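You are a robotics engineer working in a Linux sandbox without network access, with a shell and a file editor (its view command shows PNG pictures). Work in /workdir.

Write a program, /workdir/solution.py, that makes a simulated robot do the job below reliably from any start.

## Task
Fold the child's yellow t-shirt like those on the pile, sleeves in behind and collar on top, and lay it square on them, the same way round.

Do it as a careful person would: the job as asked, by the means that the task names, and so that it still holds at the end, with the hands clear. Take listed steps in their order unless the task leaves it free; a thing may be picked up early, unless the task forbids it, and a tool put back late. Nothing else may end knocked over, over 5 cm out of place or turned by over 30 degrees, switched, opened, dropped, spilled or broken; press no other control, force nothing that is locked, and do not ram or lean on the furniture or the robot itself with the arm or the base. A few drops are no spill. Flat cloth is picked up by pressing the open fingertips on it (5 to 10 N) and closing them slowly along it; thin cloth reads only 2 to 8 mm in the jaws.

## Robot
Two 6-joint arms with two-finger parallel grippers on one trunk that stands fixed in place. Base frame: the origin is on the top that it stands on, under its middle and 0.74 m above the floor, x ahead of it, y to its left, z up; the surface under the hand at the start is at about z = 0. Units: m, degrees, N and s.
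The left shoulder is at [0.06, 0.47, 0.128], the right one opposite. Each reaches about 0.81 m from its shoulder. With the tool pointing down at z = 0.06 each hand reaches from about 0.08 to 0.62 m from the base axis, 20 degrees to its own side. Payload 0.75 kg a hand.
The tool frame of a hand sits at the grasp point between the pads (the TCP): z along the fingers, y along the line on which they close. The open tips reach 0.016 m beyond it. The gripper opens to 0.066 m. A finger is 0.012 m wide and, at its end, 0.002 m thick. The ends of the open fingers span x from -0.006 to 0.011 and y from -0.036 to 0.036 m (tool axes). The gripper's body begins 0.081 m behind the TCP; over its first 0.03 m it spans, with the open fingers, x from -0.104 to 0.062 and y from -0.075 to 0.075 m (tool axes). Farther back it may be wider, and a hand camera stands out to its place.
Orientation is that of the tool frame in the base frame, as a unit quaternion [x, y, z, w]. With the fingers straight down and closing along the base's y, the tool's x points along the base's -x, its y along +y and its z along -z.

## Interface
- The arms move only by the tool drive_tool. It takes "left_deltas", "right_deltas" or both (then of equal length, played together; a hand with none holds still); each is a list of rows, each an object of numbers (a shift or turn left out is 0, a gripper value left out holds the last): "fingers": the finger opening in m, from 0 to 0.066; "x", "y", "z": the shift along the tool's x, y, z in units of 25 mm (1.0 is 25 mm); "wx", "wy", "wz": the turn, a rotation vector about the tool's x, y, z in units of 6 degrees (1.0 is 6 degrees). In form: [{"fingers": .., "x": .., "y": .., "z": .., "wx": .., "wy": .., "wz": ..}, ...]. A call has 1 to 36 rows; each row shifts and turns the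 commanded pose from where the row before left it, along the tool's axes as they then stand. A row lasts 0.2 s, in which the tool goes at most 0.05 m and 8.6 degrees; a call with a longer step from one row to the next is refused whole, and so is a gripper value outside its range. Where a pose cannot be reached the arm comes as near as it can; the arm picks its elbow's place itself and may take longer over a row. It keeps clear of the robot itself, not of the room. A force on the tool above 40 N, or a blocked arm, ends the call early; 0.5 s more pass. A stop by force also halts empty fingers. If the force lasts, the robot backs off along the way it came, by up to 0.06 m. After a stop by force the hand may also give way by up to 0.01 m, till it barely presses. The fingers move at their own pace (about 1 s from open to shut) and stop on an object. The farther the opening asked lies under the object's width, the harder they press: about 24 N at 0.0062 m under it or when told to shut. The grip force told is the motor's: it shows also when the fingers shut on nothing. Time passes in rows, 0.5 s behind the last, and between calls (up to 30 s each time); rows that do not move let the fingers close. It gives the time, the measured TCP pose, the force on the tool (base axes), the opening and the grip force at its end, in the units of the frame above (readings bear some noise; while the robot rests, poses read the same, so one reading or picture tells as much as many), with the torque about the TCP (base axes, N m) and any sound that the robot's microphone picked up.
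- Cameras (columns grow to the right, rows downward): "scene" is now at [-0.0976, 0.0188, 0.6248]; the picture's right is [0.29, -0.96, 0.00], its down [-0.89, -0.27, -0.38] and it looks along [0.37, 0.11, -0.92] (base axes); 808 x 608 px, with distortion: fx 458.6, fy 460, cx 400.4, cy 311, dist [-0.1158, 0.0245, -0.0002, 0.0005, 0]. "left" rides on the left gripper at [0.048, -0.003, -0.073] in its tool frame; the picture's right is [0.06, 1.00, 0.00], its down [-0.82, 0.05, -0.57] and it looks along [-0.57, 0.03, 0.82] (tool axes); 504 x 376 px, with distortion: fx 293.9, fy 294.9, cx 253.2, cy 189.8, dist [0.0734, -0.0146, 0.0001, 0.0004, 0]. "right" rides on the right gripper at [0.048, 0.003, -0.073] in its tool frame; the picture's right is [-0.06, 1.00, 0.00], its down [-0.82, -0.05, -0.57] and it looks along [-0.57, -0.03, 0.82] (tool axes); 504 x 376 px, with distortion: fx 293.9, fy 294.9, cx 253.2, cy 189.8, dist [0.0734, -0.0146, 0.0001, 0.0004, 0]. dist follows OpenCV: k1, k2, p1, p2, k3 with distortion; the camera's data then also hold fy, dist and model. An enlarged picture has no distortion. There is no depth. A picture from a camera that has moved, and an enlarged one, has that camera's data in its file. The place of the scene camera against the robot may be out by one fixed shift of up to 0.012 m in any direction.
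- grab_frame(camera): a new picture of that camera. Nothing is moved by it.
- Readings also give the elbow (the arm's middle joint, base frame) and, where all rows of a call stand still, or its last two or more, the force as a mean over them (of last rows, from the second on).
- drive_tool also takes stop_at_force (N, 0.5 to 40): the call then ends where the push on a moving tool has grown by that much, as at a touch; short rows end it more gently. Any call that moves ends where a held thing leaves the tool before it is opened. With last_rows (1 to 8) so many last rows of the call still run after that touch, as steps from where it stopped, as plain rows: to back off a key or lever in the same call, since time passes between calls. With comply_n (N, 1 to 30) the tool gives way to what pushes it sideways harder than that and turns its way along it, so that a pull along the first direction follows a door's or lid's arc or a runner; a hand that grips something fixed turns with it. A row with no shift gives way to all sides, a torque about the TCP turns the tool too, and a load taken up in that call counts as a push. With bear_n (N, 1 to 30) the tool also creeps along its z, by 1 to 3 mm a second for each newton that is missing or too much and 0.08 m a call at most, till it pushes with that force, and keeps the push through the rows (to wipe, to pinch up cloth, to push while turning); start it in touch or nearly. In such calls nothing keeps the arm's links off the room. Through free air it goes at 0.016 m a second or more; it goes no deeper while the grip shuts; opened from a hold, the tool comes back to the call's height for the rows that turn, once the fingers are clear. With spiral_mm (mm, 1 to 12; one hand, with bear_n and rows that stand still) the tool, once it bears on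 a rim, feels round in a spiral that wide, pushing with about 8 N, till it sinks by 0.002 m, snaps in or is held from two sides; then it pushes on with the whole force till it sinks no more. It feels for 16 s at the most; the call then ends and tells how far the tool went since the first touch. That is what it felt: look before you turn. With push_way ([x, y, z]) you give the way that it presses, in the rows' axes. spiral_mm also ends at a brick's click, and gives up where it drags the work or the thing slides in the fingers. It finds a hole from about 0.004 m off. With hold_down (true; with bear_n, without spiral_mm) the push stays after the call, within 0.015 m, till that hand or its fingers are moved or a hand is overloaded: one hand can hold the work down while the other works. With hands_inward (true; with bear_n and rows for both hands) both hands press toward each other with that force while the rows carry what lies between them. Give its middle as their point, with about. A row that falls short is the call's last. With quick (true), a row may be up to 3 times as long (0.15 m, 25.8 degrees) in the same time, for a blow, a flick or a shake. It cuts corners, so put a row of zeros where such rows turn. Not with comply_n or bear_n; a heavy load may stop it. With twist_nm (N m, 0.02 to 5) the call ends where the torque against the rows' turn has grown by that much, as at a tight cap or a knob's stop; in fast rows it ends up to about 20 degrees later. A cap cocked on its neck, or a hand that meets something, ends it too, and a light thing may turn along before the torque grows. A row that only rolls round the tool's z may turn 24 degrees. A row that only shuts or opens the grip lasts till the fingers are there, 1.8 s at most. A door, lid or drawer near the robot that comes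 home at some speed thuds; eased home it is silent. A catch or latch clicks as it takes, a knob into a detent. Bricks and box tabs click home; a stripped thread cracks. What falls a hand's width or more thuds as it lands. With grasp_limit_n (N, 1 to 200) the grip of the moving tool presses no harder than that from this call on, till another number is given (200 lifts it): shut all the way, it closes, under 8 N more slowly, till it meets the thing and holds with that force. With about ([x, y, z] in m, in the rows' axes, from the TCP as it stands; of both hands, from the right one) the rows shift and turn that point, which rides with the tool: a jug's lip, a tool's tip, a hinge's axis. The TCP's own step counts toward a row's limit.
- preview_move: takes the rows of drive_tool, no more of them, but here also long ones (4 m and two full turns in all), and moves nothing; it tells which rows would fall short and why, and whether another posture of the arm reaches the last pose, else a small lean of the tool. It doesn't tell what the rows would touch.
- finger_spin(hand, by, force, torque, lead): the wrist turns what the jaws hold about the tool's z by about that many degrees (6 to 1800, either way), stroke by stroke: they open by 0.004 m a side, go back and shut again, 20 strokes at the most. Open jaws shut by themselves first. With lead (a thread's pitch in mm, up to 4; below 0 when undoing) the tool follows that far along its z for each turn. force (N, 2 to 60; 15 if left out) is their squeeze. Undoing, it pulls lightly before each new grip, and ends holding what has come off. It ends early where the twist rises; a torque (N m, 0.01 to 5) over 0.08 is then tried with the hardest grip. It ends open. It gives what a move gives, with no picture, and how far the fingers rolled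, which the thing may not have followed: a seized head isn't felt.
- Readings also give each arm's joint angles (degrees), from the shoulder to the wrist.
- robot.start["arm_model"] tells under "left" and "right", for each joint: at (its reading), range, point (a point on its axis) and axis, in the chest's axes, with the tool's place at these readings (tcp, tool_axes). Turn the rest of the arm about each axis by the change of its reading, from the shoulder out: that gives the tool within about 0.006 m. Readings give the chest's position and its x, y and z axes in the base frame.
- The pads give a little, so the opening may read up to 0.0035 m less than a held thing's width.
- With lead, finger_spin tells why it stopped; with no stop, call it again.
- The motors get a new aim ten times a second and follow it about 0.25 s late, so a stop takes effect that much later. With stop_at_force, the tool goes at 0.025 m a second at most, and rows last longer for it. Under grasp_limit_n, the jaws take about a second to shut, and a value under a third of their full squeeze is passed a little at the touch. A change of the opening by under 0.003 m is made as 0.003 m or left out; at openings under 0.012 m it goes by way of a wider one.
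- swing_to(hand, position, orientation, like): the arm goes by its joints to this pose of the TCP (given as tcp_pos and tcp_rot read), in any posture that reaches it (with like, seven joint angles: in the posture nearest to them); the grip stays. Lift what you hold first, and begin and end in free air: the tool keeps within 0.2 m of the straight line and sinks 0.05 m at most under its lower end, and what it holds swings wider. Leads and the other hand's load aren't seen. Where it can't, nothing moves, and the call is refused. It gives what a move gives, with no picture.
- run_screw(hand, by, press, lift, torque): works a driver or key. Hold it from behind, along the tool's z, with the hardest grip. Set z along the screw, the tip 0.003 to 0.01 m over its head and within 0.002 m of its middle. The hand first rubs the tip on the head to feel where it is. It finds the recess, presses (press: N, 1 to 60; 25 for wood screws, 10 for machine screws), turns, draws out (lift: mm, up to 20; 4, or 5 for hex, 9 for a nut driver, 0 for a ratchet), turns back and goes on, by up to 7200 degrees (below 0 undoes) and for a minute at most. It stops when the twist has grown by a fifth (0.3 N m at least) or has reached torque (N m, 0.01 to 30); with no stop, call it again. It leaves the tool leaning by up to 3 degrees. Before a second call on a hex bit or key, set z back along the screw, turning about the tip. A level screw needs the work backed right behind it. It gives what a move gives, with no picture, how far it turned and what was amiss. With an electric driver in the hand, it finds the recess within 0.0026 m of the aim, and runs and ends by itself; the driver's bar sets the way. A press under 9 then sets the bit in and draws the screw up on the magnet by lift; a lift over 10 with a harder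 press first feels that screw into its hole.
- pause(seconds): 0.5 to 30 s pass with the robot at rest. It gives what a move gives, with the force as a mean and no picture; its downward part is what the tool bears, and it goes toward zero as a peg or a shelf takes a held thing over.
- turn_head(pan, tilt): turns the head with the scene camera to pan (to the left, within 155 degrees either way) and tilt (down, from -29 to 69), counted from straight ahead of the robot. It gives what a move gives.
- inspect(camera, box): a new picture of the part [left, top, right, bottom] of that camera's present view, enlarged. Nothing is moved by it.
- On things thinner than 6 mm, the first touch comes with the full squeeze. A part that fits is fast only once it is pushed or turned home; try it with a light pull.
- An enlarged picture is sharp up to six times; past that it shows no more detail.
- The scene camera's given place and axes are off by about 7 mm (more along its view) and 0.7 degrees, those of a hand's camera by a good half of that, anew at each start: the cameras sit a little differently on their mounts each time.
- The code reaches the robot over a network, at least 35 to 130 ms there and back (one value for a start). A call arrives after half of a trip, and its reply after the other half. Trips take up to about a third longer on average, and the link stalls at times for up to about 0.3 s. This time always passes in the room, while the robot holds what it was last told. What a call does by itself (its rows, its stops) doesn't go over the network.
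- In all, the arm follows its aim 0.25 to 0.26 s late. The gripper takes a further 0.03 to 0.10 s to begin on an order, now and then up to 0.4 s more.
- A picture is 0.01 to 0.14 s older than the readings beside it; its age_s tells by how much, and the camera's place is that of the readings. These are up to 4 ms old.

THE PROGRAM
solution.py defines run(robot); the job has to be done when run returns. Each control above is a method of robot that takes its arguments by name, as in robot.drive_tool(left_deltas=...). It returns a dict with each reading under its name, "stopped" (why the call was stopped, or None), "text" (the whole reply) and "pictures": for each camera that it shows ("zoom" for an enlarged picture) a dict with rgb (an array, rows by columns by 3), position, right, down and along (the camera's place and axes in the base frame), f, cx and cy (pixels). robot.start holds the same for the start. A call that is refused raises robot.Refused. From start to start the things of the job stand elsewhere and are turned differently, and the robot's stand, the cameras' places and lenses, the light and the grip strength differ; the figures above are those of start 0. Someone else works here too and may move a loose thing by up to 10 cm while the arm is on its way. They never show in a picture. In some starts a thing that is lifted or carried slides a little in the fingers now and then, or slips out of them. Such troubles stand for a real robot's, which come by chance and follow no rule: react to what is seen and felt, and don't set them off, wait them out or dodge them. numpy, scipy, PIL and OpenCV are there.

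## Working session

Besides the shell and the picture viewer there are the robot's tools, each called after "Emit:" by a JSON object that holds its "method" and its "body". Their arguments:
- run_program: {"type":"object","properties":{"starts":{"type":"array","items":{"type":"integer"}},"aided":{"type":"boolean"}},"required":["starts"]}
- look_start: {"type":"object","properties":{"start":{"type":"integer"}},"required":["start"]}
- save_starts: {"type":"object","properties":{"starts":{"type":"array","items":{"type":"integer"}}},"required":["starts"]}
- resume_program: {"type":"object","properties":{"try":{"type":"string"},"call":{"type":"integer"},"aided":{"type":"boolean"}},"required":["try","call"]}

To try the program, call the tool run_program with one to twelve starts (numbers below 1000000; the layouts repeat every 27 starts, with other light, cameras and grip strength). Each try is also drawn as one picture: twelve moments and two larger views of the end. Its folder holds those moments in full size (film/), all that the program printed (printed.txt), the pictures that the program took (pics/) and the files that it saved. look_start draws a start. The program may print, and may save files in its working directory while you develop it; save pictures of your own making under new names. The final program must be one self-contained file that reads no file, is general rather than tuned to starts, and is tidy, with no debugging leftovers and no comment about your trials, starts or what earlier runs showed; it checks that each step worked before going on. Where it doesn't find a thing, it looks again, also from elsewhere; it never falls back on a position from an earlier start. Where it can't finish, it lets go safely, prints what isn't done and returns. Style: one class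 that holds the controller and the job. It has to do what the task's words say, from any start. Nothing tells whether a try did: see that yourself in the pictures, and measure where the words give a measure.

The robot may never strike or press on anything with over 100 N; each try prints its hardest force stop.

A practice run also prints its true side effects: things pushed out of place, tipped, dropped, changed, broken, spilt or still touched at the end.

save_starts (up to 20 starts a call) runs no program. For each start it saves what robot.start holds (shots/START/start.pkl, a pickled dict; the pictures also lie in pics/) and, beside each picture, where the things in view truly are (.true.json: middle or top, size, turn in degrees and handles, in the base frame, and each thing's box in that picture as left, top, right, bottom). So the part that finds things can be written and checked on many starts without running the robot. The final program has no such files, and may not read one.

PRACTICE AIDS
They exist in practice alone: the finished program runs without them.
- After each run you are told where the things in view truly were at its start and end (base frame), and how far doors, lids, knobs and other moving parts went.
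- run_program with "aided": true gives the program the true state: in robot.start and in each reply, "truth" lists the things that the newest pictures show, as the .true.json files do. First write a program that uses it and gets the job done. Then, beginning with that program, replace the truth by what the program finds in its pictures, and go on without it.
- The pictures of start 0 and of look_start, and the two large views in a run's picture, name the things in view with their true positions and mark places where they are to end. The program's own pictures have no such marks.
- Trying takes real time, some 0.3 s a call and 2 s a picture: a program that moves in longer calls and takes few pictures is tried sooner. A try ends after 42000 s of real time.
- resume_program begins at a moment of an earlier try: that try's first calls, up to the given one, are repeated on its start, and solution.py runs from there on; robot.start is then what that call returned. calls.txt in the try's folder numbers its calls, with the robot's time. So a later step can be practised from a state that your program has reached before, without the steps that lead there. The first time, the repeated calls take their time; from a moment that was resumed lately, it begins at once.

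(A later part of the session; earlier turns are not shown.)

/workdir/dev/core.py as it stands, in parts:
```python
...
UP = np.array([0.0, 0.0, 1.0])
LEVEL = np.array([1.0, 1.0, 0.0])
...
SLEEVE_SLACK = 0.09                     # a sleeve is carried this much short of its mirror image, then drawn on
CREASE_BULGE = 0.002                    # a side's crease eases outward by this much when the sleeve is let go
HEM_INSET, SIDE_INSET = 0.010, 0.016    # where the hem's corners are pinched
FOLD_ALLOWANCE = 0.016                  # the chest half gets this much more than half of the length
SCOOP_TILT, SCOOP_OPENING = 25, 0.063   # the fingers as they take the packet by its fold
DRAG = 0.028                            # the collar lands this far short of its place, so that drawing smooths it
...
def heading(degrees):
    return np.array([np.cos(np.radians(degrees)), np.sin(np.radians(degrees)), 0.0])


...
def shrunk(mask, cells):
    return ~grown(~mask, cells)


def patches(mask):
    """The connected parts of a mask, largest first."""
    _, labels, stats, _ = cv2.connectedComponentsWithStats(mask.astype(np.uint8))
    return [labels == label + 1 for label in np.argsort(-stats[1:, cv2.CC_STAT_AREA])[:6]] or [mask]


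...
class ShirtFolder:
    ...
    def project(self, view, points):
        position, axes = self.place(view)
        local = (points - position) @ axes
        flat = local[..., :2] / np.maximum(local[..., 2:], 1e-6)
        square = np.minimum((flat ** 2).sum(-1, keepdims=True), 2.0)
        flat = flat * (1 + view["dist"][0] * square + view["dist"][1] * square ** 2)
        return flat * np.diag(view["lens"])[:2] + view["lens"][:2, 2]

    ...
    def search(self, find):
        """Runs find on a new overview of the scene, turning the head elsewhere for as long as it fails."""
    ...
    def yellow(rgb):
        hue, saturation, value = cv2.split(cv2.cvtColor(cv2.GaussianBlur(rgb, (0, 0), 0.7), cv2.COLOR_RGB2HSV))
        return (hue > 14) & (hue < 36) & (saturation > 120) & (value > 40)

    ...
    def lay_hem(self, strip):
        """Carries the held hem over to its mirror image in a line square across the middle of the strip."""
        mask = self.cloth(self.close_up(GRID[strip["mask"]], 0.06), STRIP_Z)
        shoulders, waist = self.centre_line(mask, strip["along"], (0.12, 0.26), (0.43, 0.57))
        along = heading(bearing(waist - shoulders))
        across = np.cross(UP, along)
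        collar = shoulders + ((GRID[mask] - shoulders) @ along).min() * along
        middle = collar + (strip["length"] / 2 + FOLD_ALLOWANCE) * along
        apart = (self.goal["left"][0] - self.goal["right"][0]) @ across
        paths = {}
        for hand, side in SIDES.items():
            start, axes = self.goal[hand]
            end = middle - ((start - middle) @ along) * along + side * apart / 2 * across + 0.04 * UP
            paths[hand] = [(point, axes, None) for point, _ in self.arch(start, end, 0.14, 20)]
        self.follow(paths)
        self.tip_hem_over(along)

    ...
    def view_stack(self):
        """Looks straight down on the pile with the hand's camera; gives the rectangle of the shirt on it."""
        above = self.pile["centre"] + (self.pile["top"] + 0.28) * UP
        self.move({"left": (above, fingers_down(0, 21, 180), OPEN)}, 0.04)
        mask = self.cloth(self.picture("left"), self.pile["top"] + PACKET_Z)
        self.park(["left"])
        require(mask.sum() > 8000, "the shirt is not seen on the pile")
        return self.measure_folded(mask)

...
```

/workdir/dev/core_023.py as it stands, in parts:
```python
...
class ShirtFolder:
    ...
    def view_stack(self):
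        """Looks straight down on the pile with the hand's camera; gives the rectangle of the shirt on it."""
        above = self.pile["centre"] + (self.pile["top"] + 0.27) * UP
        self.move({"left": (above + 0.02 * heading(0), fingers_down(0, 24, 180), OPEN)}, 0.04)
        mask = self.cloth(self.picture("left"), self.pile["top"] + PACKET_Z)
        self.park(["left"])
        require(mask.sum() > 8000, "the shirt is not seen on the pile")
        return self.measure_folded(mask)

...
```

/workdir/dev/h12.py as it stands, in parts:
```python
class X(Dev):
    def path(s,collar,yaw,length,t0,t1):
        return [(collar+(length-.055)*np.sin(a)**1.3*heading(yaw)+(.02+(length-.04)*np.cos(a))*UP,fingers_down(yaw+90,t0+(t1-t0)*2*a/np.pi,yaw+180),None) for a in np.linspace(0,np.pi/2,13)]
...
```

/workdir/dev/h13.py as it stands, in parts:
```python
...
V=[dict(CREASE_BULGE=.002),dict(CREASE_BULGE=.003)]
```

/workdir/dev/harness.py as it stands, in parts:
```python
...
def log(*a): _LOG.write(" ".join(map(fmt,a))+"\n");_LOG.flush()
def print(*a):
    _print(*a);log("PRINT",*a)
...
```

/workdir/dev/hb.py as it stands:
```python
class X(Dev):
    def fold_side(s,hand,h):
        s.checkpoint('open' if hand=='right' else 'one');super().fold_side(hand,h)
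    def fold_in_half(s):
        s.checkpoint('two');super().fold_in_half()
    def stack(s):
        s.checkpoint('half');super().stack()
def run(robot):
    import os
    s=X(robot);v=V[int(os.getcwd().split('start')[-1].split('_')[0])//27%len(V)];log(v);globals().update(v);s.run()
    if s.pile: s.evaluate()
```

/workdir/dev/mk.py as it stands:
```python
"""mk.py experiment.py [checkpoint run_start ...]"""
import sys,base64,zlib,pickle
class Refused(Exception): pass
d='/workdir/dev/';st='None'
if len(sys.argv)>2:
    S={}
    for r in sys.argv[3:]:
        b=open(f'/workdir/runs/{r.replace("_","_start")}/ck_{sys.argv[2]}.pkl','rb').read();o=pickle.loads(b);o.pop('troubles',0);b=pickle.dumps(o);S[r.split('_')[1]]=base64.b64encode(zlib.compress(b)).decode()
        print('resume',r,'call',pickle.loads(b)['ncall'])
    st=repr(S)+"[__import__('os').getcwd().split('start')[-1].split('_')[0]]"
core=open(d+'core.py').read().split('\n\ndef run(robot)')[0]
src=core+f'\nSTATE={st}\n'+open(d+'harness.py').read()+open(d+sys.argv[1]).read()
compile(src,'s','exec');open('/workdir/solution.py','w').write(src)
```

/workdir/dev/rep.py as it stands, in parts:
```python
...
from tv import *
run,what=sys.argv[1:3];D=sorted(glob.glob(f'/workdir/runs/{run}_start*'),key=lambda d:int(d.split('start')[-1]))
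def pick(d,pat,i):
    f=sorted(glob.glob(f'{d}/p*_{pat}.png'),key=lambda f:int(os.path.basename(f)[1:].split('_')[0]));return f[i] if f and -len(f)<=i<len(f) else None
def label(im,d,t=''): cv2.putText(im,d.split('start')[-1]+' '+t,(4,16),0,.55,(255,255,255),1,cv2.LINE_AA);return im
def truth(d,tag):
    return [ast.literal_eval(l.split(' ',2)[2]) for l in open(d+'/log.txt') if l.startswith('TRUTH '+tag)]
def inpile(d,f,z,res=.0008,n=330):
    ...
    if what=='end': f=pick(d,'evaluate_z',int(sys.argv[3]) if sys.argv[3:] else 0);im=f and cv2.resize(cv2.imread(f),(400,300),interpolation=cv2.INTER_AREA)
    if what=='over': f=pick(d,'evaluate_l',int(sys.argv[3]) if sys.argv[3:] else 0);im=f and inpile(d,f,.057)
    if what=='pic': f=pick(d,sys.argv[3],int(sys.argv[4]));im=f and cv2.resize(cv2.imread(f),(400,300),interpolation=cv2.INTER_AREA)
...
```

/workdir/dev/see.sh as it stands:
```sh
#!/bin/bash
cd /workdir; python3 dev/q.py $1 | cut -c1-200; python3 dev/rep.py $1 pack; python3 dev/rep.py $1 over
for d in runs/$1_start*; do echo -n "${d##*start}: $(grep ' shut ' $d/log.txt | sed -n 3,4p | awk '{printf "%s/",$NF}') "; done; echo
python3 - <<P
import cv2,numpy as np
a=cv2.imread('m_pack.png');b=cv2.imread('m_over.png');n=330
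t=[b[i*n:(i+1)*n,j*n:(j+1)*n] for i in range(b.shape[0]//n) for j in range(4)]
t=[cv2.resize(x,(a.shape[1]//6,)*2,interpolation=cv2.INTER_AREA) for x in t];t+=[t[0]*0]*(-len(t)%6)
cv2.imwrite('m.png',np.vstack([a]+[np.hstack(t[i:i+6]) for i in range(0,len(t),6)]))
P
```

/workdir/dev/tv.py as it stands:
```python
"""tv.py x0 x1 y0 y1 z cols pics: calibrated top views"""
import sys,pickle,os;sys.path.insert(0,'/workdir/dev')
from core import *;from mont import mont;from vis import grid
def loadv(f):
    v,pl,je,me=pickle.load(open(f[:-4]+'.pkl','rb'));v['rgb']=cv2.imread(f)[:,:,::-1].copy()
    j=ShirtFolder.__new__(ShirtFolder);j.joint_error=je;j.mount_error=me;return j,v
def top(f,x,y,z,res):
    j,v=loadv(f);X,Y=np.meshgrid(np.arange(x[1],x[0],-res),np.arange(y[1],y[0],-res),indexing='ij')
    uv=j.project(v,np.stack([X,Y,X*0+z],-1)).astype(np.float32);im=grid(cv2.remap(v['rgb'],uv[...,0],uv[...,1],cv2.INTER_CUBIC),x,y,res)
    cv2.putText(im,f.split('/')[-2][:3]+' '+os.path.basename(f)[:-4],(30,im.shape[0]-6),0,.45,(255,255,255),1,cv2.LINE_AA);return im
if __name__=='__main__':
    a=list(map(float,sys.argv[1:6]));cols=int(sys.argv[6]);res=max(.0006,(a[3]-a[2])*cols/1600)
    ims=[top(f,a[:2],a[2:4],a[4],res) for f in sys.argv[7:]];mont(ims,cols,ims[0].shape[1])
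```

```bash
cd /workdir/dev; ls ../runs | sed 's/_start.*//' | uniq -c | awk '{printf "%s:%s ",$2,$1}'; echo; python3 tab.py 021 022 023 024 025 044 048 2>&1 | sed 's/hemw.*nk/nk/' | awk '{print $(NF-2), $0}' | sort -n | cut -c1-110
```

```text
003:1 004:1 005:1 006:1 007:1 008:1 009:1 010:3 011:3 012:6 013:8 014:10 015:12 016:12 017:12 018:12 019:12 020:12 021:12 022:12 023:12 024:12 025:12 026:12 027:1 028:1 029:1 030:1 031:1 032:1 033:1 034:1 035:1 036:1 037:1 038:1 039:1 040:1 041:1 042:1 043:1 044:12 045:1 046:1 047:1 048:12 
3.4  -6 025 324 strip 163 163 159 pack 186x168 fin 162 fill 0.88 nk -4 top 81 op 3.4 yaw 23
3.5 +11 048 514 strip 148 148 150 pack 182x148 fin 159 fill 0.86 nk -4 top 77 op 3.5 yaw -26
3.6 -10 021  87 strip 161 159 157 pack 182x163 fin 153 fill 0.89 nk -15 top 80 op 3.6 yaw 16
3.7  +6 024 305 strip 151 159 167 pack 183x167 fin 173 fill 0.79 nk -6 top 85 op 3.7 yaw -24
3.8 +11 048 491 strip 158 152 150 pack 182x155 fin 166 fill 0.85 nk -6 top 75 op 3.8 yaw 36
3.9  +2 021  81 strip 147 149 156 pack 180x151 fin 153 fill 0.87 nk -4 top 78 op 3.9 yaw 23
4.2  -2 024 310 strip 161 168 182 pack 178x173 fin 171 fill 0.84 nk -9 top 80 op 4.2 yaw 10
4.2  -5 023 170 strip 145 153 163 pack 183x155 fin 150 fill 0.88 nk 9 top 77 op 4.2 yaw -24
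4.5  -5 023 168 strip 149 151 156 pack 180x152 fin 147 fill 0.92 nk 2 top 82 op 4.5 yaw 16
4.7  -4 022 116 strip 145 153 163 pack 187x160 fin 156 fill 0.83 nk -5 top 93 op 4.7 yaw -24
4.7  -4 023 162 strip 146 144 149 pack 176x149 fin 145 fill 0.91 nk 13 top 84 op 4.7 yaw 23
4.8  -1 044 444 strip 158 155 156 pack 178x156 fin 154 fill 0.89 nk -4 top 77 op 4.8 yaw 0
4.9  -0 023 165 strip 152 153 156 pack 179x155 fin 155 fill 0.86 nk -3 top 81 op 4.9 yaw 25
4.9  -3 021  89 strip 146 155 165 pack 180x161 fin 158 fill 0.83 nk -18 top 91 op 4.9 yaw -24
4.9 -10 044 462 strip 161 159 154 pack 180x166 fin 156 fill 0.87 nk 0 top 78 op 4.9 yaw 25
5.0  -2 023 224 strip 143 148 158 pack 179x151 fin 149 fill 0.84 nk -2 top 91 op 5.0 yaw -24
5.0  -5 022 144 strip 153 153 155 pack 181x155 fin 149 fill 0.86 nk 4 top 79 op 5.0 yaw -30
5.0  -6 044 467 strip 149 154 164 pack 182x158 fin 152 fill 0.83 nk 18 top 80 op 5.0 yaw -24
5.0  -6 048 522 strip 151 153 157 pack 179x154 fin 147 fill 0.85 nk 1 top 79 op 5.0 yaw -30
5.0 -11 048 490 strip 163 163 165 pack 183x162 fin 151 fill 0.87 nk 6 top 80 op 5.0 yaw -25
5.0 -13 021  90 strip 159 164 166 pack 181x163 fin 151 fill 0.87 nk -11 top 79 op 5.0 yaw -30
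5.1  +3 025 359 strip 149 151 153 pack 180x150 fin 153 fill 0.87 nk -5 top 77 op 5.1 yaw -24
5.1  -4 022 110 strip 145 148 156 pack 179x153 fin 149 fill 0.87 nk 1 top 78 op 5.1 yaw 3
5.1  -4 044 432 strip 147 158 166 pack 177x158 fin 153 fill 0.89 nk 13 top 84 op 5.1 yaw 23
5.1  -8 048 487 strip 141 152 163 pack 185x154 fin 146 fill 0.90 nk -5 top 87 op 5.1 yaw -26
5.1 -10 024 244 strip 164 163 166 pack 182x166 fin 156 fill 0.85 nk -3 top 77 op 5.1 yaw -26
5.2  +2 021  88 strip 154 155 156 pack 176x157 fin 159 fill 0.88 nk 14 top 76 op 5.2 yaw 22
5.2  +6 025 332 strip 153 153 156 pack 184x160 fin 166 fill 0.83 nk 12 top 81 op 5.2 yaw -24
5.3  +3 024 282 strip 141 150 159 pack 178x157 fin 160 fill 0.88 nk 2 top 84 op 5.3 yaw 0
5.3  +4 024 275 strip 150 158 168 pack 182x162 fin 166 fill 0.85 nk -7 top 82 op 5.3 yaw 36
5.3  -8 044 433 strip 158 161 163 pack 180x162 fin 154 fill 0.81 nk 26 top 92 op 5.3 yaw -26
5.3 +10 024 243 strip 153 162 167 pack 177x163 fin 173 fill 0.85 nk 6 top 78 op 5.3 yaw 23
5.3 -10 048 488 strip 157 162 162 pack 184x162 fin 152 fill 0.90 nk 8 top 77 op 5.3 yaw 3
5.4  +1 044 464 strip 152 155 157 pack 179x157 fin 157 fill 0.90 nk 9 top 80 op 5.4 yaw 36
5.4  -5 021  83 strip 156 163 170 pack 182x170 fin 165 fill 0.86 nk -17 top 79 op 5.4 yaw 3
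5.4  -9 023 171 strip 152 151 154 pack 182x156 fin 147 fill 0.85 nk -2 top 80 op 5.4 yaw -30
5.4  -9 048 523 strip 151 151 156 pack 181x161 fin 152 fill 0.88 nk -6 top 79 op 5.4 yaw -19
5.5  +0 023 163 strip 156 160 163 pack 178x159 fin 159 fill 0.86 nk -3 top 82 op 5.5 yaw -26
5.5  -2 023 167 strip 158 156 157 pack 178x156 fin 154 fill 0.88 nk -7 top 87 op 5.5 yaw 36
5.5  -5 022 108 strip 146 153 162 pack 179x159 fin 154 fill 0.87 nk 2 top 85 op 5.5 yaw 23
5.7  +6 025 325 strip 160 164 167 pack 180x164 fin 170 fill 0.84 nk -4 top 75 op 5.7 yaw -26
5.7  -0 044 436 strip 163 162 166 pack 179x164 fin 164 fill 0.86 nk -7 top 82 op 5.7 yaw -25
5.7  -7 022 112 strip 153 150 154 pack 175x155 fin 148 fill 0.88 nk 0 top 85 op 5.7 yaw -25
5.7 -15 025 379 strip 168 163 163 pack 178x167 fin 152 fill 0.86 nk 14 top 82 op 5.7 yaw -26
5.8  +2 021  92 strip 158 158 159 pack 178x155 fin 157 fill 0.88 nk 4 top 77 op 5.8 yaw 21
5.9  +2 025 363 strip 148 144 146 pack 173x145 fin 146 fill 0.90 nk 12 top 78 op 5.9 yaw 0
5.9  -4 025 352 strip 154 161 168 pack 180x159 fin 155 fill 0.88 nk 1 top 78 op 5.9 yaw -26
5.9  -6 021  86 strip 144 152 158 pack 178x157 fin 151 fill 0.88 nk 17 top 91 op 5.9 yaw 36
6.0  +3 022 136 strip 149 155 163 pack 182x160 fin 163 fill 0.78 nk -17 top 86 op 6.0 yaw -26
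6.0  -0 025 356 strip 152 156 164 pack 178x156 fin 156 fill 0.86 nk 9 top 78 op 6.0 yaw 36
6.0  -3 024 271 strip 160 162 165 pack 175x170 fin 167 fill 0.86 nk -10 top 83 op 6.0 yaw -26
6.0  -8 021  85 strip 148 152 160 pack 180x161 fin 153 fill 0.84 nk -10 top 79 op 6.0 yaw -25
6.0 +10 044 440 strip 156 162 166 pack 178x162 fin 172 fill 0.80 nk -13 top 78 op 6.0 yaw -24
6.0 -12 023 164 strip 152 159 164 pack 182x164 fin 152 fill 0.87 nk 8 top 91 op 6.0 yaw 3
6.0 -12 048 497 strip 149 155 165 pack 178x161 fin 149 fill 0.89 nk 7 top 77 op 6.0 yaw 21
6.1  +2 048 526 strip 151 150 152 pack 175x150 fin 152 fill 0.90 nk 7 top 88 op 6.1 yaw 10
6.1 +13 044 437 strip 167 162 159 pack 178x165 fin 178 fill 0.85 nk -3 top 79 op 6.1 yaw 36
6.1 -11 021  91 strip 145 155 166 pack 181x159 fin 148 fill 0.88 nk 4 top 88 op 6.1 yaw -19
6.1 -12 021  82 strip 151 162 176 pack 178x170 fin 158 fill 0.83 nk -8 top 77 op 6.1 yaw -26
6.1 -12 023 173 strip 146 155 166 pack 181x160 fin 149 fill 0.88 nk 0 top 80 op 6.1 yaw 21
6.1 -12 024 301 strip 172 171 175 pack 180x174 fin 162 fill 0.82 nk -10 top 89 op 6.1 yaw -25
6.1 -21 024 298 strip 167 170 178 pack 186x175 fin 154 fill 0.81 nk -10 top 90 op 6.1 yaw -26
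6.2  +1 021  84 strip 155 163 172 pack 178x163 fin 164 fill 0.89 nk -12 top 75 op 6.2 yaw 25
6.2  +2 024 251 strip 147 158 171 pack 172x161 fin 162 fill 0.85 nk -7 top 80 op 6.2 yaw -24
6.2  -2 044 461 strip 160 161 158 pack 178x160 fin 157 fill 0.88 nk 6 top 80 op 6.2 yaw 3
6.2  -3 023 190 strip 161 157 156 pack 176x160 fin 157 fill 0.85 nk 2 top 79 op 6.2 yaw -26
6.2  -3 048 494 strip 152 153 160 pack 176x157 fin 153 fill 0.85 nk -11 top 79 op 6.2 yaw -24
6.2 +10 024 253 strip 154 156 160 pack 178x157 fin 167 fill 0.84 nk -10 top 80 op 6.2 yaw -19
6.3  -1 025 391 strip 169 163 161 pack 175x166 fin 165 fill 0.86 nk 11 top 78 op 6.3 yaw 10
6.3  -3 025 334 strip 158 154 157 pack 168x163 fin 160 fill 0.88 nk 0 top 85 op 6.3 yaw -19
6.4  +3 025 382 strip 168 167 166 pack 182x168 fin 171 fill 0.85 nk -10 top 77 op 6.4 yaw -25
6.5  +2 044 472 strip 162 161 165 pack 181x164 fin 166 fill 0.85 nk 5 top 78 op 6.5 yaw 10
6.5  -4 048 521 strip 149 149 155 pack 177x154 fin 150 fill 0.86 nk -4 top 82 op 6.5 yaw -24
6.5  -8 044 463 strip 163 165 174 pack 177x164 fin 156 fill 0.87 nk 9 top 80 op 6.5 yaw -25
6.6  -8 048 518 strip 160 156 159 pack 177x159 fin 151 fill 0.86 nk -0 top 78 op 6.6 yaw 36
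7.8  -2 023 197 strip 158 154 149 pack 177x156 fin 154 fill 0.85 nk -14 top 77 op 7.8 yaw -24
```

```bash
cd /workdir/dev; cat tv.py | head -30; cat > asym.py <<'E'
import sys,glob,re,ast
from tv import *
def pick(d,pat,i):
    f=sorted(glob.glob(f'{d}/p*_{pat}.png'),key=lambda f:int(os.path.basename(f)[1:].split('_')[0]));return f[i] if f and -len(f)<=i<len(f) else None
def truth(d,tag): return [ast.literal_eval(l.split(' ',2)[2]) for l in open(d+'/log.txt') if l.startswith('TRUTH '+tag)]
ALL=[]
for run in sys.argv[1:]:
  R=[]
  for d in sorted(glob.glob(f'/workdir/runs/{run}_start*'),key=lambda d:int(d.split('start')[-1])):
    f=pick(d,'evaluate_l',0);L=open(d+'/log.txt').read()
    if not f or 'BACKOUT' in L: continue
    E=truth(d,'end');T=[t for t in E if 'pink' in t['name']][0]
    j,v=loadv(f);A=heading(T['yaw']-90);B=np.cross(UP,A);c=np.array(T['centre'])*LEVEL
    g=(np.arange(300)-150)*.001;P=c+g[:,None,None]*A+g[None,:,None]*B+.06*UP;uv=j.project(v,P).astype(np.float32)
    im=cv2.remap(v['rgb'],uv[...,0],uv[...,1],cv2.INTER_LINEAR)
    m=cv2.remap(j.yellow(v['rgb']).astype(np.uint8)*255,uv[...,0],uv[...,1],cv2.INTER_LINEAR)>127;m=binary_fill_holes(patches(m)[0])
    h,s,_=cv2.split(cv2.cvtColor(im,cv2.COLOR_RGB2HSV));red=patches(shrunk(m,4)&((h<9)|(h>170))&(s>110))[0]
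    p=np.argwhere(red).astype(float);cen=p.mean(0);w,V=np.linalg.eigh(np.cov(p.T));b=V[:,1]*np.sign(V[1,1]);a=np.array([b[1],-b[0]])
    cv=(((p-cen)@b).max()+((p-cen)@b).min())/2
    q=np.argwhere(m)-cen;u,vv=q@a,q@b-cv;st=[-55,-30,0,30,55]
    l=[vv[abs(u-t)<2].max(initial=0) for t in st];r=[-vv[abs(u-t)<2].min(initial=0) for t in st]
    R.append(l+r+[np.degrees(np.arctan2(a[1],a[0])),T['yaw']-90]);print(run,d.split('start')[-1],np.round(R[-1]).astype(int))
  print(run,'mean',np.mean(R,0).round(1));ALL+=R
ALL=np.array(ALL)
for k in(ALL[:,-1]<-5,ALL[:,-1]>=-5): print(k.sum(),ALL[k].mean(0).round(1),ALL[k].std(0).round(1))
E
python3 asym.py 025 044 048
```

```text
"""tv.py x0 x1 y0 y1 z cols pics: calibrated top views"""
import sys,pickle,os;sys.path.insert(0,'/workdir/dev')
from core import *;from mont import mont;from vis import grid
def loadv(f):
    v,pl,je,me=pickle.load(open(f[:-4]+'.pkl','rb'));v['rgb']=cv2.imread(f)[:,:,::-1].copy()
    j=ShirtFolder.__new__(ShirtFolder);j.joint_error=je;j.mount_error=me;return j,v
def top(f,x,y,z,res):
    j,v=loadv(f);X,Y=np.meshgrid(np.arange(x[1],x[0],-res),np.arange(y[1],y[0],-res),indexing='ij')
    uv=j.project(v,np.stack([X,Y,X*0+z],-1)).astype(np.float32);im=grid(cv2.remap(v['rgb'],uv[...,0],uv[...,1],cv2.INTER_CUBIC),x,y,res)
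    cv2.putText(im,f.split('/')[-2][:3]+' '+os.path.basename(f)[:-4],(30,im.shape[0]-6),0,.45,(255,255,255),1,cv2.LINE_AA);return im
if __name__=='__main__':
    a=list(map(float,sys.argv[1:6]));cols=int(sys.argv[6]);res=max(.0006,(a[3]-a[2])*cols/1600)
    ims=[top(f,a[:2],a[2:4],a[4],res) for f in sys.argv[7:]];mont(ims,cols,ims[0].shape[1])
025 324 [82 85 84 83 81 62 68 75 76 76  6 23]
025 325 [ 83  86  91  82  79  72  78  77  76  70  -1 -26]
025 332 [ 67  71  74  72  68  73  83  90  84  78   1 -24]
025 334 [ 85  82  78  75  74  65  69  73  74  71   1 -19]
025 352 [ 76  81  81  78  78  62  67  71  74  71   2 -26]
025 356 [65 70 76 79 79 64 71 70 71 70 -7 36]
025 359 [ 69  74  76  76  77  65  68  70  71  71   4 -24]
025 363 [75 75 74 73 71 62 65 70 71 72  1  0]
025 379 [ 79  81  77  73  69  59  66  74  75  67   6 -26]
025 382 [ 89  96  95  88  82  72  72  72  71  61   1 -25]
025 391 [80 80 84 85 80 66 71 76 79 78 -2 10]
025 mean [77.3 80.1 81.  78.4 76.2 65.6 70.8 74.3 74.6 71.3  1.2 -9.2]
044 432 [67 69 71 72 71 70 73 75 76 77 -2 23]
044 433 [ 73  72  80  73  64  34  50  69  86  85  21 -26]
044 436 [ 94  94  89  80  76  67  69  71  72  66   8 -25]
044 437 [89 94 87 85 83 70 80 83 76 78  2 36]
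044 440 [ 75  92  98  89  83  66  69  71  71  66   2 -24]
044 444 [72 75 76 78 75 67 72 73 73 74  4  0]
044 461 [80 83 84 81 78 58 64 69 74 75  3  3]
044 462 [71 77 78 80 77 64 67 71 73 73  2 25]
044 463 [ 69  74  75  76  74  69  73  77  79  80  -3 -25]
044 464 [71 72 74 75 74 70 80 80 76 74 -2 36]
044 467 [ 65  72  74  74  73  59  64  69  74  74   1 -24]
044 472 [70 73 88 87 80 64 69 73 74 74 -3 10]
044 mean [74.6 78.9 81.2 79.1 75.6 63.2 69.2 73.3 75.3 74.8  2.7  0.8]
048 487 [ 66  72  70  72  72  62  67  71  71  71   4 -26]
048 488 [77 82 79 79 79 63 66 68 69 69 -4  3]
048 490 [ 72  77  77  77  74  61  67  71  73  76   2 -25]
048 491 [78 96 98 94 86 57 60 64 67 64 -3 36]
048 494 [ 66  69  69  73  73  64  66  70  73  76   7 -24]
048 497 [68 69 70 70 69 71 73 75 75 73  0 21]
048 514 [ 67  80  85  79  71  67  70  72  72  72   6 -26]
048 518 [78 81 83 82 81 58 61 65 65 64 -3 36]
048 521 [ 74  85  82  73  73  60  63  66  67  64   7 -24]
048 522 [ 64  68  72  71  72  59  64  70  72  72   4 -30]
048 523 [ 78  85  83  78  74  61  65  68  72  72   6 -19]
048 526 [75 81 80 75 73 62 65 70 70 73  0 10]
048 mean [71.8 78.7 79.  76.8 74.7 62.  65.6 69.3 70.7 70.5  2.1 -5.7]
19 [ 74.2  79.6  80.3  76.7  74.   62.9  67.9  72.3  74.   71.7   4.1 -24.6] [8.3 8.2 8.  4.9 4.5 8.1 6.3 5.1 4.5 5.5 4.8 2.4]
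16 [74.8 78.8 80.5 79.8 77.2 64.3 69.1 72.3 72.9 72.8 -0.4 19.2] [ 6.2  7.8  7.   5.9  4.5  4.4  5.6  4.8  3.5  4.1  3.3 13.7]
```

```bash
cd /workdir/dev; cat > asym2.py <<'E'
import sys,glob,re,ast,numpy as np
from core import *
for run in sys.argv[1:]:
  R=[]
  for d in sorted(glob.glob(f'/workdir/runs/{run}_start*'),key=lambda d:int(d.split('start')[-1])):
    L=open(d+'/log.txt').read().split('\n')
    if any('BACKOUT' in l for l in L): continue
    row=[]
    for i in [i for i,l in enumerate(L) if l.startswith('FOLDED')][:2]:
        c,a,l,r=re.search(r'collar=\[(.*?)\].* ang=(\S+) L \[(.*?)\] R \[(.*?)\]',L[i]).groups();c,l,r=(np.array(x.split(),float) for x in(c,l,r))
        T=ast.literal_eval(L[i+1].split(' ',2)[2]);nk=(np.array(T['neck'])*1e3-c)@heading(float(a)+90)
        row+=[nk,*l[[0,1,3,6]],*-r[[0,1,3,6]],float(a)]
    R.append(row);print(run,d.split('start')[-1],np.round(row).astype(int).tolist())
  print(np.mean(R,0).round(1).tolist())
E
python3 asym2.py 044 048
```

```text
044 432 [-3, 74, 76, 80, 83, 73, 75, 78, 83, 0, -5, 83, 82, 77, 79, 84, 80, 78, 76, -2]
044 433 [3, 79, 80, 81, 81, 79, 79, 80, 82, 2, 0, 84, 82, 80, 81, 82, 82, 81, 80, 0]
044 436 [-2, 82, 81, 81, 83, 81, 80, 81, 83, 0, 0, 84, 84, 82, 82, 84, 85, 82, 81, 2]
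044 437 [5, 84, 83, 81, 80, 83, 83, 81, 79, 1, 4, 82, 83, 83, 79, 82, 83, 83, 82, 2]
044 440 [0, 79, 79, 81, 83, 77, 79, 81, 83, 1, -2, 83, 83, 80, 80, 88, 82, 80, 81, 3]
044 444 [3, 79, 78, 79, 78, 79, 78, 76, 78, 1, 5, 80, 79, 78, 76, 80, 79, 78, 75, -1]
044 461 [7, 80, 80, 81, 79, 80, 80, 80, 79, 1, 7, 81, 81, 79, 81, 79, 81, 80, 79, 1]
044 462 [2, 80, 80, 80, 78, 81, 79, 79, 76, 1, -2, 82, 84, 83, 81, 84, 83, 83, 83, 0]
044 463 [-2, 82, 82, 82, 88, 81, 81, 83, 86, 1, -4, 87, 86, 81, 81, 87, 84, 81, 80, 0]
044 464 [3, 77, 77, 78, 78, 75, 77, 77, 79, 1, 1, 80, 81, 77, 77, 83, 79, 78, 75, 5]
044 467 [0, 75, 76, 77, 84, 74, 75, 77, 80, 0, -3, 84, 81, 76, 79, 84, 80, 78, 80, -3]
044 472 [1, 82, 81, 80, 83, 80, 81, 81, 82, 0, -6, 85, 84, 80, 82, 84, 84, 82, 80, -1]
[1.3, 79.4, 79.4, 80.1, 81.5, 78.6, 78.9, 79.5, 80.8, 0.8, -0.3, 82.9, 82.5, 79.7, 79.8, 83.4, 81.8, 80.3, 79.3, 0.4]
048 487 [5, 70, 72, 76, 82, 71, 73, 76, 81, 1, 8, 80, 82, 75, 70, 84, 81, 75, 74, 6]
048 488 [6, 80, 80, 81, 81, 77, 80, 81, 81, 1, -1, 85, 86, 78, 83, 82, 82, 81, 77, 0]
048 490 [5, 81, 81, 82, 82, 82, 82, 81, 83, 1, 5, 83, 83, 82, 80, 85, 82, 81, 79, 3]
048 491 [7, 80, 79, 75, 74, 78, 78, 77, 76, 2, 5, 78, 80, 77, 76, 79, 79, 77, 76, 0]
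048 494 [-4, 76, 76, 78, 80, 76, 76, 75, 80, 0, -1, 79, 79, 79, 74, 85, 78, 77, 79, 5]
048 497 [-6, 75, 75, 78, 82, 74, 75, 77, 83, -1, -7, 85, 84, 79, 77, 86, 82, 81, 78, -2]
048 514 [-1, 74, 75, 75, 75, 74, 74, 73, 75, 1, -2, 75, 76, 74, 74, 74, 75, 74, 73, 1]
048 518 [5, 81, 79, 78, 79, 79, 79, 78, 80, 2, 2, 80, 83, 80, 79, 81, 82, 80, 75, 0]
048 521 [-1, 74, 74, 76, 78, 75, 75, 73, 77, 0, -2, 82, 81, 75, 77, 86, 79, 76, 72, 2]
048 522 [-2, 76, 77, 77, 78, 75, 75, 76, 79, 1, -3, 78, 78, 76, 75, 80, 77, 77, 77, 2]
048 523 [-6, 75, 75, 77, 78, 76, 76, 74, 78, -1, -3, 81, 82, 82, 77, 85, 81, 80, 80, 2]
048 526 [0, 76, 76, 75, 76, 75, 75, 75, 76, 0, 1, 78, 78, 75, 74, 81, 76, 75, 71, 0]
[0.6, 76.5, 76.6, 77.3, 78.8, 76.0, 76.5, 76.3, 79.1, 0.7, 0.3, 80.3, 81.0, 77.7, 76.3, 82.3, 79.5, 77.8, 75.9, 1.6]
```

```bash
cd /workdir/dev; python3 - <<'E'
s=open('core.py').read()
def rep(a,b):
    global s
    assert s.count(a)==1,a
    s=s.replace(a,b)
rep("CREASE_BULGE = 0.002  ","CREASE_BULGE = 0.0015 ")
rep('(self.pile["top"] + 0.28) * UP','(self.pile["top"] + 0.27) * UP')
rep('''SCOOP_TILT, SCOOP_OPENING =''','''HEM_OFFSET = 0.006                      # the hem goes this far left, as the halves shear when they are laid out
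SCOOP_TILT, SCOOP_OPENING =''')
rep('''+ side * apart / 2 * across + 0.04 * UP''','''+ (side * apart / 2 + HEM_OFFSET) * across + 0.04 * UP''')
open('core.py','w').write(s)
E
cp hb.py h14.py; echo "V=[dict()]" >> h14.py; python3 mk.py h14.py && echo ok
```

```text
ok
```

Emit:
{"method": "run_program", "body": {"starts": [540,541,543,544,545,546,547,548,549,550,552,553], "aided": true}}

```text
start 540: the program ran to its end; ended at 186 s after 144 calls; force stops 0; side effects: none; picture: runs/049_start540/film.png
truly, at the start (base frame, m): yellow t-shirt middle [0.241, 0.02, 0.002], its own corners (two of the hem, then the upper outer ends) [[0.424, 0.155, 0.002], [0.423, -0.114, 0.005], [0.154, -0.189, 0.003], [0.154, 0.229, 0.003]], the middle of its top edge [0.081, 0.02, 0.002], 100% lying open; folded pink t-shirt middle [0.295, 0.366, 0.03], turned 113.0 degrees; folded teal t-shirt middle [0.295, 0.369, 0.01], turned 110.0 degrees
truly, at the end (base frame, m): yellow t-shirt middle [0.307, 0.37, 0.057], its own corners (two of the hem, then the upper outer ends) [[0.259, 0.303, 0.042], [0.229, 0.379, 0.051], [0.314, 0.335, 0.055], [0.281, 0.388, 0.061]], the middle of its top edge [0.216, 0.336, 0.053], 28% lying open; folded pink t-shirt middle [0.295, 0.366, 0.03], turned 113.0 degrees; folded teal t-shirt middle [0.295, 0.369, 0.01], turned 110.0 degrees
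The shirt lies folded on the pile.

start 541: the program ran to its end; ended at 199 s after 147 calls; force stops 0; side effects: none; picture: runs/049_start541/film.png
truly, at the start (base frame, m): yellow t-shirt middle [0.241, 0.02, 0.002], its own corners (two of the hem, then the upper outer ends) [[0.423, 0.155, 0.002], [0.424, -0.114, 0.005], [0.154, -0.189, 0.003], [0.153, 0.229, 0.003]], the middle of its top edge [0.081, 0.02, 0.002], 100% lying open; folded pink t-shirt middle [0.255, 0.354, 0.03], turned 64.0 degrees; folded teal t-shirt middle [0.262, 0.363, 0.01], turned 62.0 degrees
truly, at the end (base frame, m): yellow t-shirt middle [0.271, 0.353, 0.056], its own corners (two of the hem, then the upper outer ends) [[0.163, 0.347, 0.042], [0.244, 0.432, 0.049], [0.248, 0.318, 0.061], [0.281, 0.397, 0.059]], the middle of its top edge [0.202, 0.404, 0.043], 28% lying open; folded pink t-shirt middle [0.255, 0.354, 0.03], turned 64.0 degrees; folded teal t-shirt middle [0.262, 0.363, 0.01], turned 62.0 degrees
The shirt lies folded on the pile.

start 543: the program ran to its end; ended at 193 s after 142 calls; force stops 0; side effects: none; picture: runs/049_start543/film.png
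truly, at the start (base frame, m): yellow t-shirt middle [0.241, 0.02, 0.002], its own corners (two of the hem, then the upper outer ends) [[0.424, 0.155, 0.002], [0.423, -0.114, 0.005], [0.154, -0.189, 0.003], [0.154, 0.229, 0.003]], the middle of its top edge [0.081, 0.02, 0.002], 100% lying open; folded pink t-shirt middle [0.28, 0.391, 0.03], turned 115.0 degrees; folded teal t-shirt middle [0.279, 0.394, 0.01], turned 112.0 degrees
truly, at the end (base frame, m): yellow t-shirt middle [0.287, 0.391, 0.056], its own corners (two of the hem, then the upper outer ends) [[0.214, 0.322, 0.042], [0.189, 0.39, 0.052], [0.291, 0.345, 0.061], [0.268, 0.429, 0.056]], the middle of its top edge [0.207, 0.356, 0.055], 25% lying open; folded pink t-shirt middle [0.28, 0.391, 0.03], turned 115.0 degrees; folded teal t-shirt middle [0.279, 0.394, 0.01], turned 112.0 degrees
The shirt lies folded on the pile.

start 544: the program ran to its end; ended at 194 s after 145 calls; force stops 0; side effects: none; picture: runs/049_start544/film.png
truly, at the start (base frame, m): yellow t-shirt middle [0.241, 0.02, 0.002], its own corners (two of the hem, then the upper outer ends) [[0.424, 0.155, 0.002], [0.423, -0.114, 0.005], [0.154, -0.189, 0.003], [0.154, 0.229, 0.003]], the middle of its top edge [0.081, 0.02, 0.002], 100% lying open; folded pink t-shirt middle [0.275, 0.416, 0.03], turned 65.0 degrees; folded teal t-shirt middle [0.282, 0.425, 0.01], turned 62.0 degrees
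truly, at the end (base frame, m): yellow t-shirt middle [0.284, 0.411, 0.058], its own corners (two of the hem, then the upper outer ends) [[0.185, 0.417, 0.042], [0.214, 0.486, 0.043], [0.273, 0.384, 0.061], [0.297, 0.447, 0.06]], the middle of its top edge [0.211, 0.458, 0.057], 25% lying open; folded pink t-shirt middle [0.275, 0.416, 0.03], turned 65.0 degrees; folded teal t-shirt middle [0.282, 0.425, 0.01], turned 62.0 degrees
The shirt lies folded on the pile.

start 545: the program ran to its end; ended at 193 s after 146 calls; force stops 0; side effects: none; picture: runs/049_start545/film.png
truly, at the start (base frame, m): yellow t-shirt middle [0.241, 0.02, 0.002], its own corners (two of the hem, then the upper outer ends) [[0.424, 0.155, 0.002], [0.423, -0.114, 0.005], [0.154, -0.189, 0.003], [0.154, 0.229, 0.003]], the middle of its top edge [0.081, 0.02, 0.002], 100% lying open; folded pink t-shirt middle [0.247, 0.363, 0.03], turned 126.0 degrees; folded teal t-shirt middle [0.246, 0.374, 0.01], turned 123.0 degrees
truly, at the end (base frame, m): yellow t-shirt middle [0.264, 0.362, 0.056], its own corners (two of the hem, then the upper outer ends) [[0.213, 0.284, 0.044], [0.18, 0.364, 0.048], [0.288, 0.323, 0.063], [0.222, 0.386, 0.058]], the middle of its top edge [0.193, 0.306, 0.042], 27% lying open; folded pink t-shirt middle [0.247, 0.363, 0.03], turned 126.0 degrees; folded teal t-shirt middle [0.246, 0.374, 0.01], turned 123.0 degrees
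The shirt lies folded on the pile.

start 546: the program ran to its end; ended at 206 s after 150 calls; force stops 0; side effects: none; picture: runs/049_start546/film.png
truly, at the start (base frame, m): yellow t-shirt middle [0.241, 0.02, 0.002], its own corners (two of the hem, then the upper outer ends) [[0.424, 0.155, 0.002], [0.423, -0.114, 0.005], [0.154, -0.189, 0.003], [0.154, 0.229, 0.003]], the middle of its top edge [0.081, 0.02, 0.002], 100% lying open; folded pink t-shirt middle [0.299, 0.396, 0.03], turned 106.0 degrees; folded teal t-shirt middle [0.298, 0.399, 0.01], turned 103.0 degrees
truly, at the end (base frame, m): yellow t-shirt middle [0.31, 0.392, 0.058], its own corners (two of the hem, then the upper outer ends) [[0.23, 0.326, 0.042], [0.231, 0.418, 0.048], [0.312, 0.358, 0.061], [0.287, 0.429, 0.062]], the middle of its top edge [0.229, 0.369, 0.042], 26% lying open; folded pink t-shirt middle [0.299, 0.396, 0.03], turned 106.0 degrees; folded teal t-shirt middle [0.298, 0.399, 0.01], turned 103.0 degrees
The shirt lies folded on the pile.

start 547: the program ran to its end; ended at 198 s after 145 calls; force stops 0; side effects: none; picture: runs/049_start547/film.png
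truly, at the start (base frame, m): yellow t-shirt middle [0.241, 0.02, 0.002], its own corners (two of the hem, then the upper outer ends) [[0.424, 0.155, 0.002], [0.423, -0.114, 0.005], [0.154, -0.189, 0.003], [0.154, 0.229, 0.003]], the middle of its top edge [0.081, 0.02, 0.002], 100% lying open; folded pink t-shirt middle [0.306, 0.344, 0.03], turned 112.0 degrees; folded teal t-shirt middle [0.306, 0.347, 0.01], turned 109.0 degrees
truly, at the end (base frame, m): yellow t-shirt middle [0.315, 0.345, 0.057], its own corners (two of the hem, then the upper outer ends) [[0.248, 0.263, 0.048], [0.238, 0.358, 0.042], [0.321, 0.313, 0.061], [0.284, 0.372, 0.065]], the middle of its top edge [0.233, 0.31, 0.042], 28% lying open; folded pink t-shirt middle [0.306, 0.344, 0.03], turned 112.0 degrees; folded teal t-shirt middle [0.306, 0.347, 0.01], turned 109.0 degrees
The shirt lies folded on the pile.

start 548: the program ran to its end; ended at 195 s after 142 calls; force stops 0; side effects: none; picture: runs/049_start548/film.png
truly, at the start (base frame, m): yellow t-shirt middle [0.241, 0.02, 0.002], its own corners (two of the hem, then the upper outer ends) [[0.424, 0.155, 0.002], [0.423, -0.114, 0.005], [0.154, -0.189, 0.003], [0.154, 0.229, 0.003]], the middle of its top edge [0.081, 0.02, 0.002], 100% lying open; folded pink t-shirt middle [0.237, 0.358, 0.03], turned 66.0 degrees; folded teal t-shirt middle [0.244, 0.368, 0.01], turned 64.0 degrees
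truly, at the end (base frame, m): yellow t-shirt middle [0.259, 0.349, 0.056], its own corners (two of the hem, then the upper outer ends) [[0.166, 0.351, 0.042], [0.214, 0.431, 0.048], [0.24, 0.311, 0.064], [0.268, 0.402, 0.053]], the middle of its top edge [0.181, 0.386, 0.042], 26% lying open; folded pink t-shirt middle [0.237, 0.358, 0.03], turned 66.0 degrees; folded teal t-shirt middle [0.244, 0.368, 0.01], turned 64.0 degrees
The shirt lies folded on the pile.

start 549: the program ran to its end; ended at 192 s after 145 calls; force stops 0; side effects: none; picture: runs/049_start549/film.png
truly, at the start (base frame, m): yellow t-shirt middle [0.241, 0.02, 0.002], its own corners (two of the hem, then the upper outer ends) [[0.423, 0.155, 0.002], [0.424, -0.114, 0.005], [0.154, -0.189, 0.003], [0.153, 0.229, 0.003]], the middle of its top edge [0.081, 0.02, 0.002], 100% lying open; folded pink t-shirt middle [0.264, 0.353, 0.03], turned 60.0 degrees; folded teal t-shirt middle [0.272, 0.359, 0.01], turned 58.0 degrees
truly, at the end (base frame, m): yellow t-shirt middle [0.276, 0.345, 0.055], its own corners (two of the hem, then the upper outer ends) [[0.162, 0.34, 0.044], [0.229, 0.433, 0.053], [0.246, 0.316, 0.063], [0.288, 0.383, 0.06]], the middle of its top edge [0.203, 0.398, 0.042], 28% lying open; folded pink t-shirt middle [0.264, 0.353, 0.03], turned 60.0 degrees; folded teal t-shirt middle [0.272, 0.359, 0.01], turned 58.0 degrees
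The shirt lies folded on the pile.

start 550: the program ran to its end; ended at 193 s after 144 calls; force stops 0; side effects: none; picture: runs/049_start550/film.png
truly, at the start (base frame, m): yellow t-shirt middle [0.241, 0.02, 0.002], its own corners (two of the hem, then the upper outer ends) [[0.423, 0.155, 0.002], [0.424, -0.114, 0.005], [0.154, -0.189, 0.003], [0.153, 0.229, 0.003]], the middle of its top edge [0.081, 0.02, 0.002], 100% lying open; folded pink t-shirt middle [0.279, 0.386, 0.03], turned 71.0 degrees; folded teal t-shirt middle [0.285, 0.399, 0.01], turned 68.0 degrees
truly, at the end (base frame, m): yellow t-shirt middle [0.287, 0.383, 0.057], its own corners (two of the hem, then the upper outer ends) [[0.191, 0.399, 0.041], [0.204, 0.443, 0.049], [0.273, 0.344, 0.051], [0.29, 0.427, 0.066]], the middle of its top edge [0.208, 0.423, 0.063], 25% lying open; folded pink t-shirt middle [0.279, 0.386, 0.03], turned 71.0 degrees; folded teal t-shirt middle [0.285, 0.399, 0.01], turned 68.0 degrees
The shirt lies folded on the pile.

start 552: the program ran to its end; ended at 196 s after 143 calls; force stops 0; side effects: none; picture: runs/049_start552/film.png
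truly, at the start (base frame, m): yellow t-shirt middle [0.241, 0.02, 0.002], its own corners (two of the hem, then the upper outer ends) [[0.424, 0.155, 0.002], [0.423, -0.114, 0.005], [0.154, -0.189, 0.003], [0.154, 0.229, 0.003]], the middle of its top edge [0.081, 0.02, 0.002], 100% lying open; folded pink t-shirt middle [0.328, 0.365, 0.03], turned 90.0 degrees; folded teal t-shirt middle [0.331, 0.375, 0.01], turned 88.0 degrees
truly, at the end (base frame, m): yellow t-shirt middle [0.339, 0.359, 0.056], its own corners (two of the hem, then the upper outer ends) [[0.247, 0.309, 0.047], [0.269, 0.389, 0.042], [0.331, 0.328, 0.05], [0.329, 0.403, 0.067]], the middle of its top edge [0.247, 0.363, 0.042], 28% lying open; folded pink t-shirt middle [0.328, 0.365, 0.03], turned 90.0 degrees; folded teal t-shirt middle [0.331, 0.375, 0.01], turned 88.0 degrees
The shirt lies folded on the pile.

start 553: the program ran to its end; ended at 192 s after 143 calls; force stops 0; side effects: none; picture: runs/049_start553/film.png
truly, at the start (base frame, m): yellow t-shirt middle [0.241, 0.02, 0.002], its own corners (two of the hem, then the upper outer ends) [[0.424, 0.155, 0.002], [0.423, -0.114, 0.005], [0.154, -0.189, 0.003], [0.154, 0.229, 0.003]], the middle of its top edge [0.081, 0.02, 0.002], 100% lying open; folded pink t-shirt middle [0.278, 0.417, 0.03], turned 100.0 degrees; folded teal t-shirt middle [0.278, 0.421, 0.01], turned 97.0 degrees
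truly, at the end (base frame, m): yellow t-shirt middle [0.292, 0.43, 0.057], its own corners (two of the hem, then the upper outer ends) [[0.226, 0.367, 0.046], [0.204, 0.478, 0.048], [0.298, 0.377, 0.058], [0.264, 0.475, 0.058]], the middle of its top edge [0.2, 0.416, 0.044], 27% lying open; folded pink t-shirt middle [0.278, 0.417, 0.03], turned 100.0 degrees; folded teal t-shirt middle [0.278, 0.421, 0.01], turned 97.0 degrees
The shirt lies folded on the pile.
```

```bash
cd /workdir; dev/see.sh 049; cd dev; python3 asym.py 049
```

```text
049 540 rect 184x160 ang -1 fill 0.88 w [142, 157, 150] edges u 3,8 v -3,-4 neck 7 top 79 op 5.9>5.6 |   >>
049 541 rect 182x163 ang -1 fill 0.84 w [155, 155, 120] edges u 1,6 v 3,6 neck 17 top 79 op 5.0>4.6 |   
049 543 rect 177x148 ang -3 fill 0.89 w [136, 145, 141] edges u -4,-6 v 2,-8 neck 2 top 84 op 6.9>6.1 |   
049 544 rect 180x150 ang 4 fill 0.84 w [138, 149, 112] edges u 7,8 v 6,-2 neck 9 top 78 op 6.4>6.0 |   
049 545 rect 181x165 ang 1 fill 0.85 w [137, 163, 142] edges u 0,4 v -10,-7 neck -6 top 78 op 6.8>4.4 |   
049 546 rect 181x154 ang 0 fill 0.86 w [135, 153, 133] edges u -8,-5 v -2,-10 neck -1 top 78 op 6.3>5.9 |   
049 547 rect 182x157 ang 2 fill 0.89 w [145, 155, 135] edges u 4,7 v -6,-9 neck 3 top 78 op 6.4>6.1 |   >>
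049 548 rect 179x150 ang -2 fill 0.88 w [138, 147, 140] edges u 9,11 v 6,-5 neck 2 top 77 op 5.8>5.3 |   
049 549 rect 180x160 ang 0 fill 0.88 w [150, 158, 132] edges u 7,9 v 1,-1 neck 8 top 81 op 6.3>5.9 |   
049 550 rect 178x151 ang 0 fill 0.85 w [135, 150, 119] edges u -2,-2 v 5,-6 neck 12 top 79 op 6.7>6.2 |   
049 552 rect 185x162 ang -1 fill 0.86 w [145, 152, 155] edges u -1,6 v -7,-7 neck 5 top 77 op 5.9>5.5 |   >>
049 553 rect 186x153 ang -2 fill 0.88 w [141, 149, 144] edges u -4,2 v 19,13 neck -3 top 80 op 5.8>4.6 |   
540: 4.1/3.4/ 541: 3.7/2.9/ 543: 4.2/3.2/ 544: 3.7/2.4/ 545: 2.8/4.0/ 546: 4.1/4.1/ 547: 3.8/3.5/ 548: 3.5/3.4/ 549: 4.3/3.6/ 550: 3.9/3.5/ 552: 4.3/3.5/ 553: 3.3/2.9/ 
049 540 [68 72 75 76 73 70 75 80 82 83  1 23]
049 541 [ 67  74  76  75  73  77  87  84  78  79  -6 -26]
049 543 [74 76 77 74 72 59 63 67 71 73  1 25]
049 544 [ 64  69  72  74  77  68  73  76  74  65  -2 -25]
049 545 [71 77 89 90 83 59 66 70 71 71  4 36]
049 546 [71 79 82 80 76 56 63 69 72 72  5 16]
049 547 [74 77 78 80 81 68 71 74 75 72  1 22]
049 548 [ 74  79  80  77  74  62  66  67  70  71   3 -24]
049 549 [ 72  71  72  73  71  73  82  84  80  79  -1 -30]
049 550 [ 62  71  73  73  72  65  70  75  76  75   1 -19]
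049 552 [72 74 77 80 81 70 73 73 73 73 -2  0]
049 553 [74 84 86 76 70 57 62 68 70 77  8 10]
049 mean [70.2 75.2 78.  77.3 75.2 65.3 70.9 74.  74.2 74.2  1.   0.7]
5 [ 67.9  72.8  74.5  74.4  73.4  69.   75.5  77.2  75.4  73.7  -1.1 -24.8] [4.6 3.7 3.1 1.4 2.2 5.4 7.8 6.5 3.5 5.4 2.8 3.5]
7 [71.9 77.  80.5 79.3 76.5 62.6 67.5 71.7 73.3 74.5  2.5 18.9] [ 2.2  3.4  5.   5.   4.6  5.7  5.1  4.2  3.7  3.9  3.  10.7]
```

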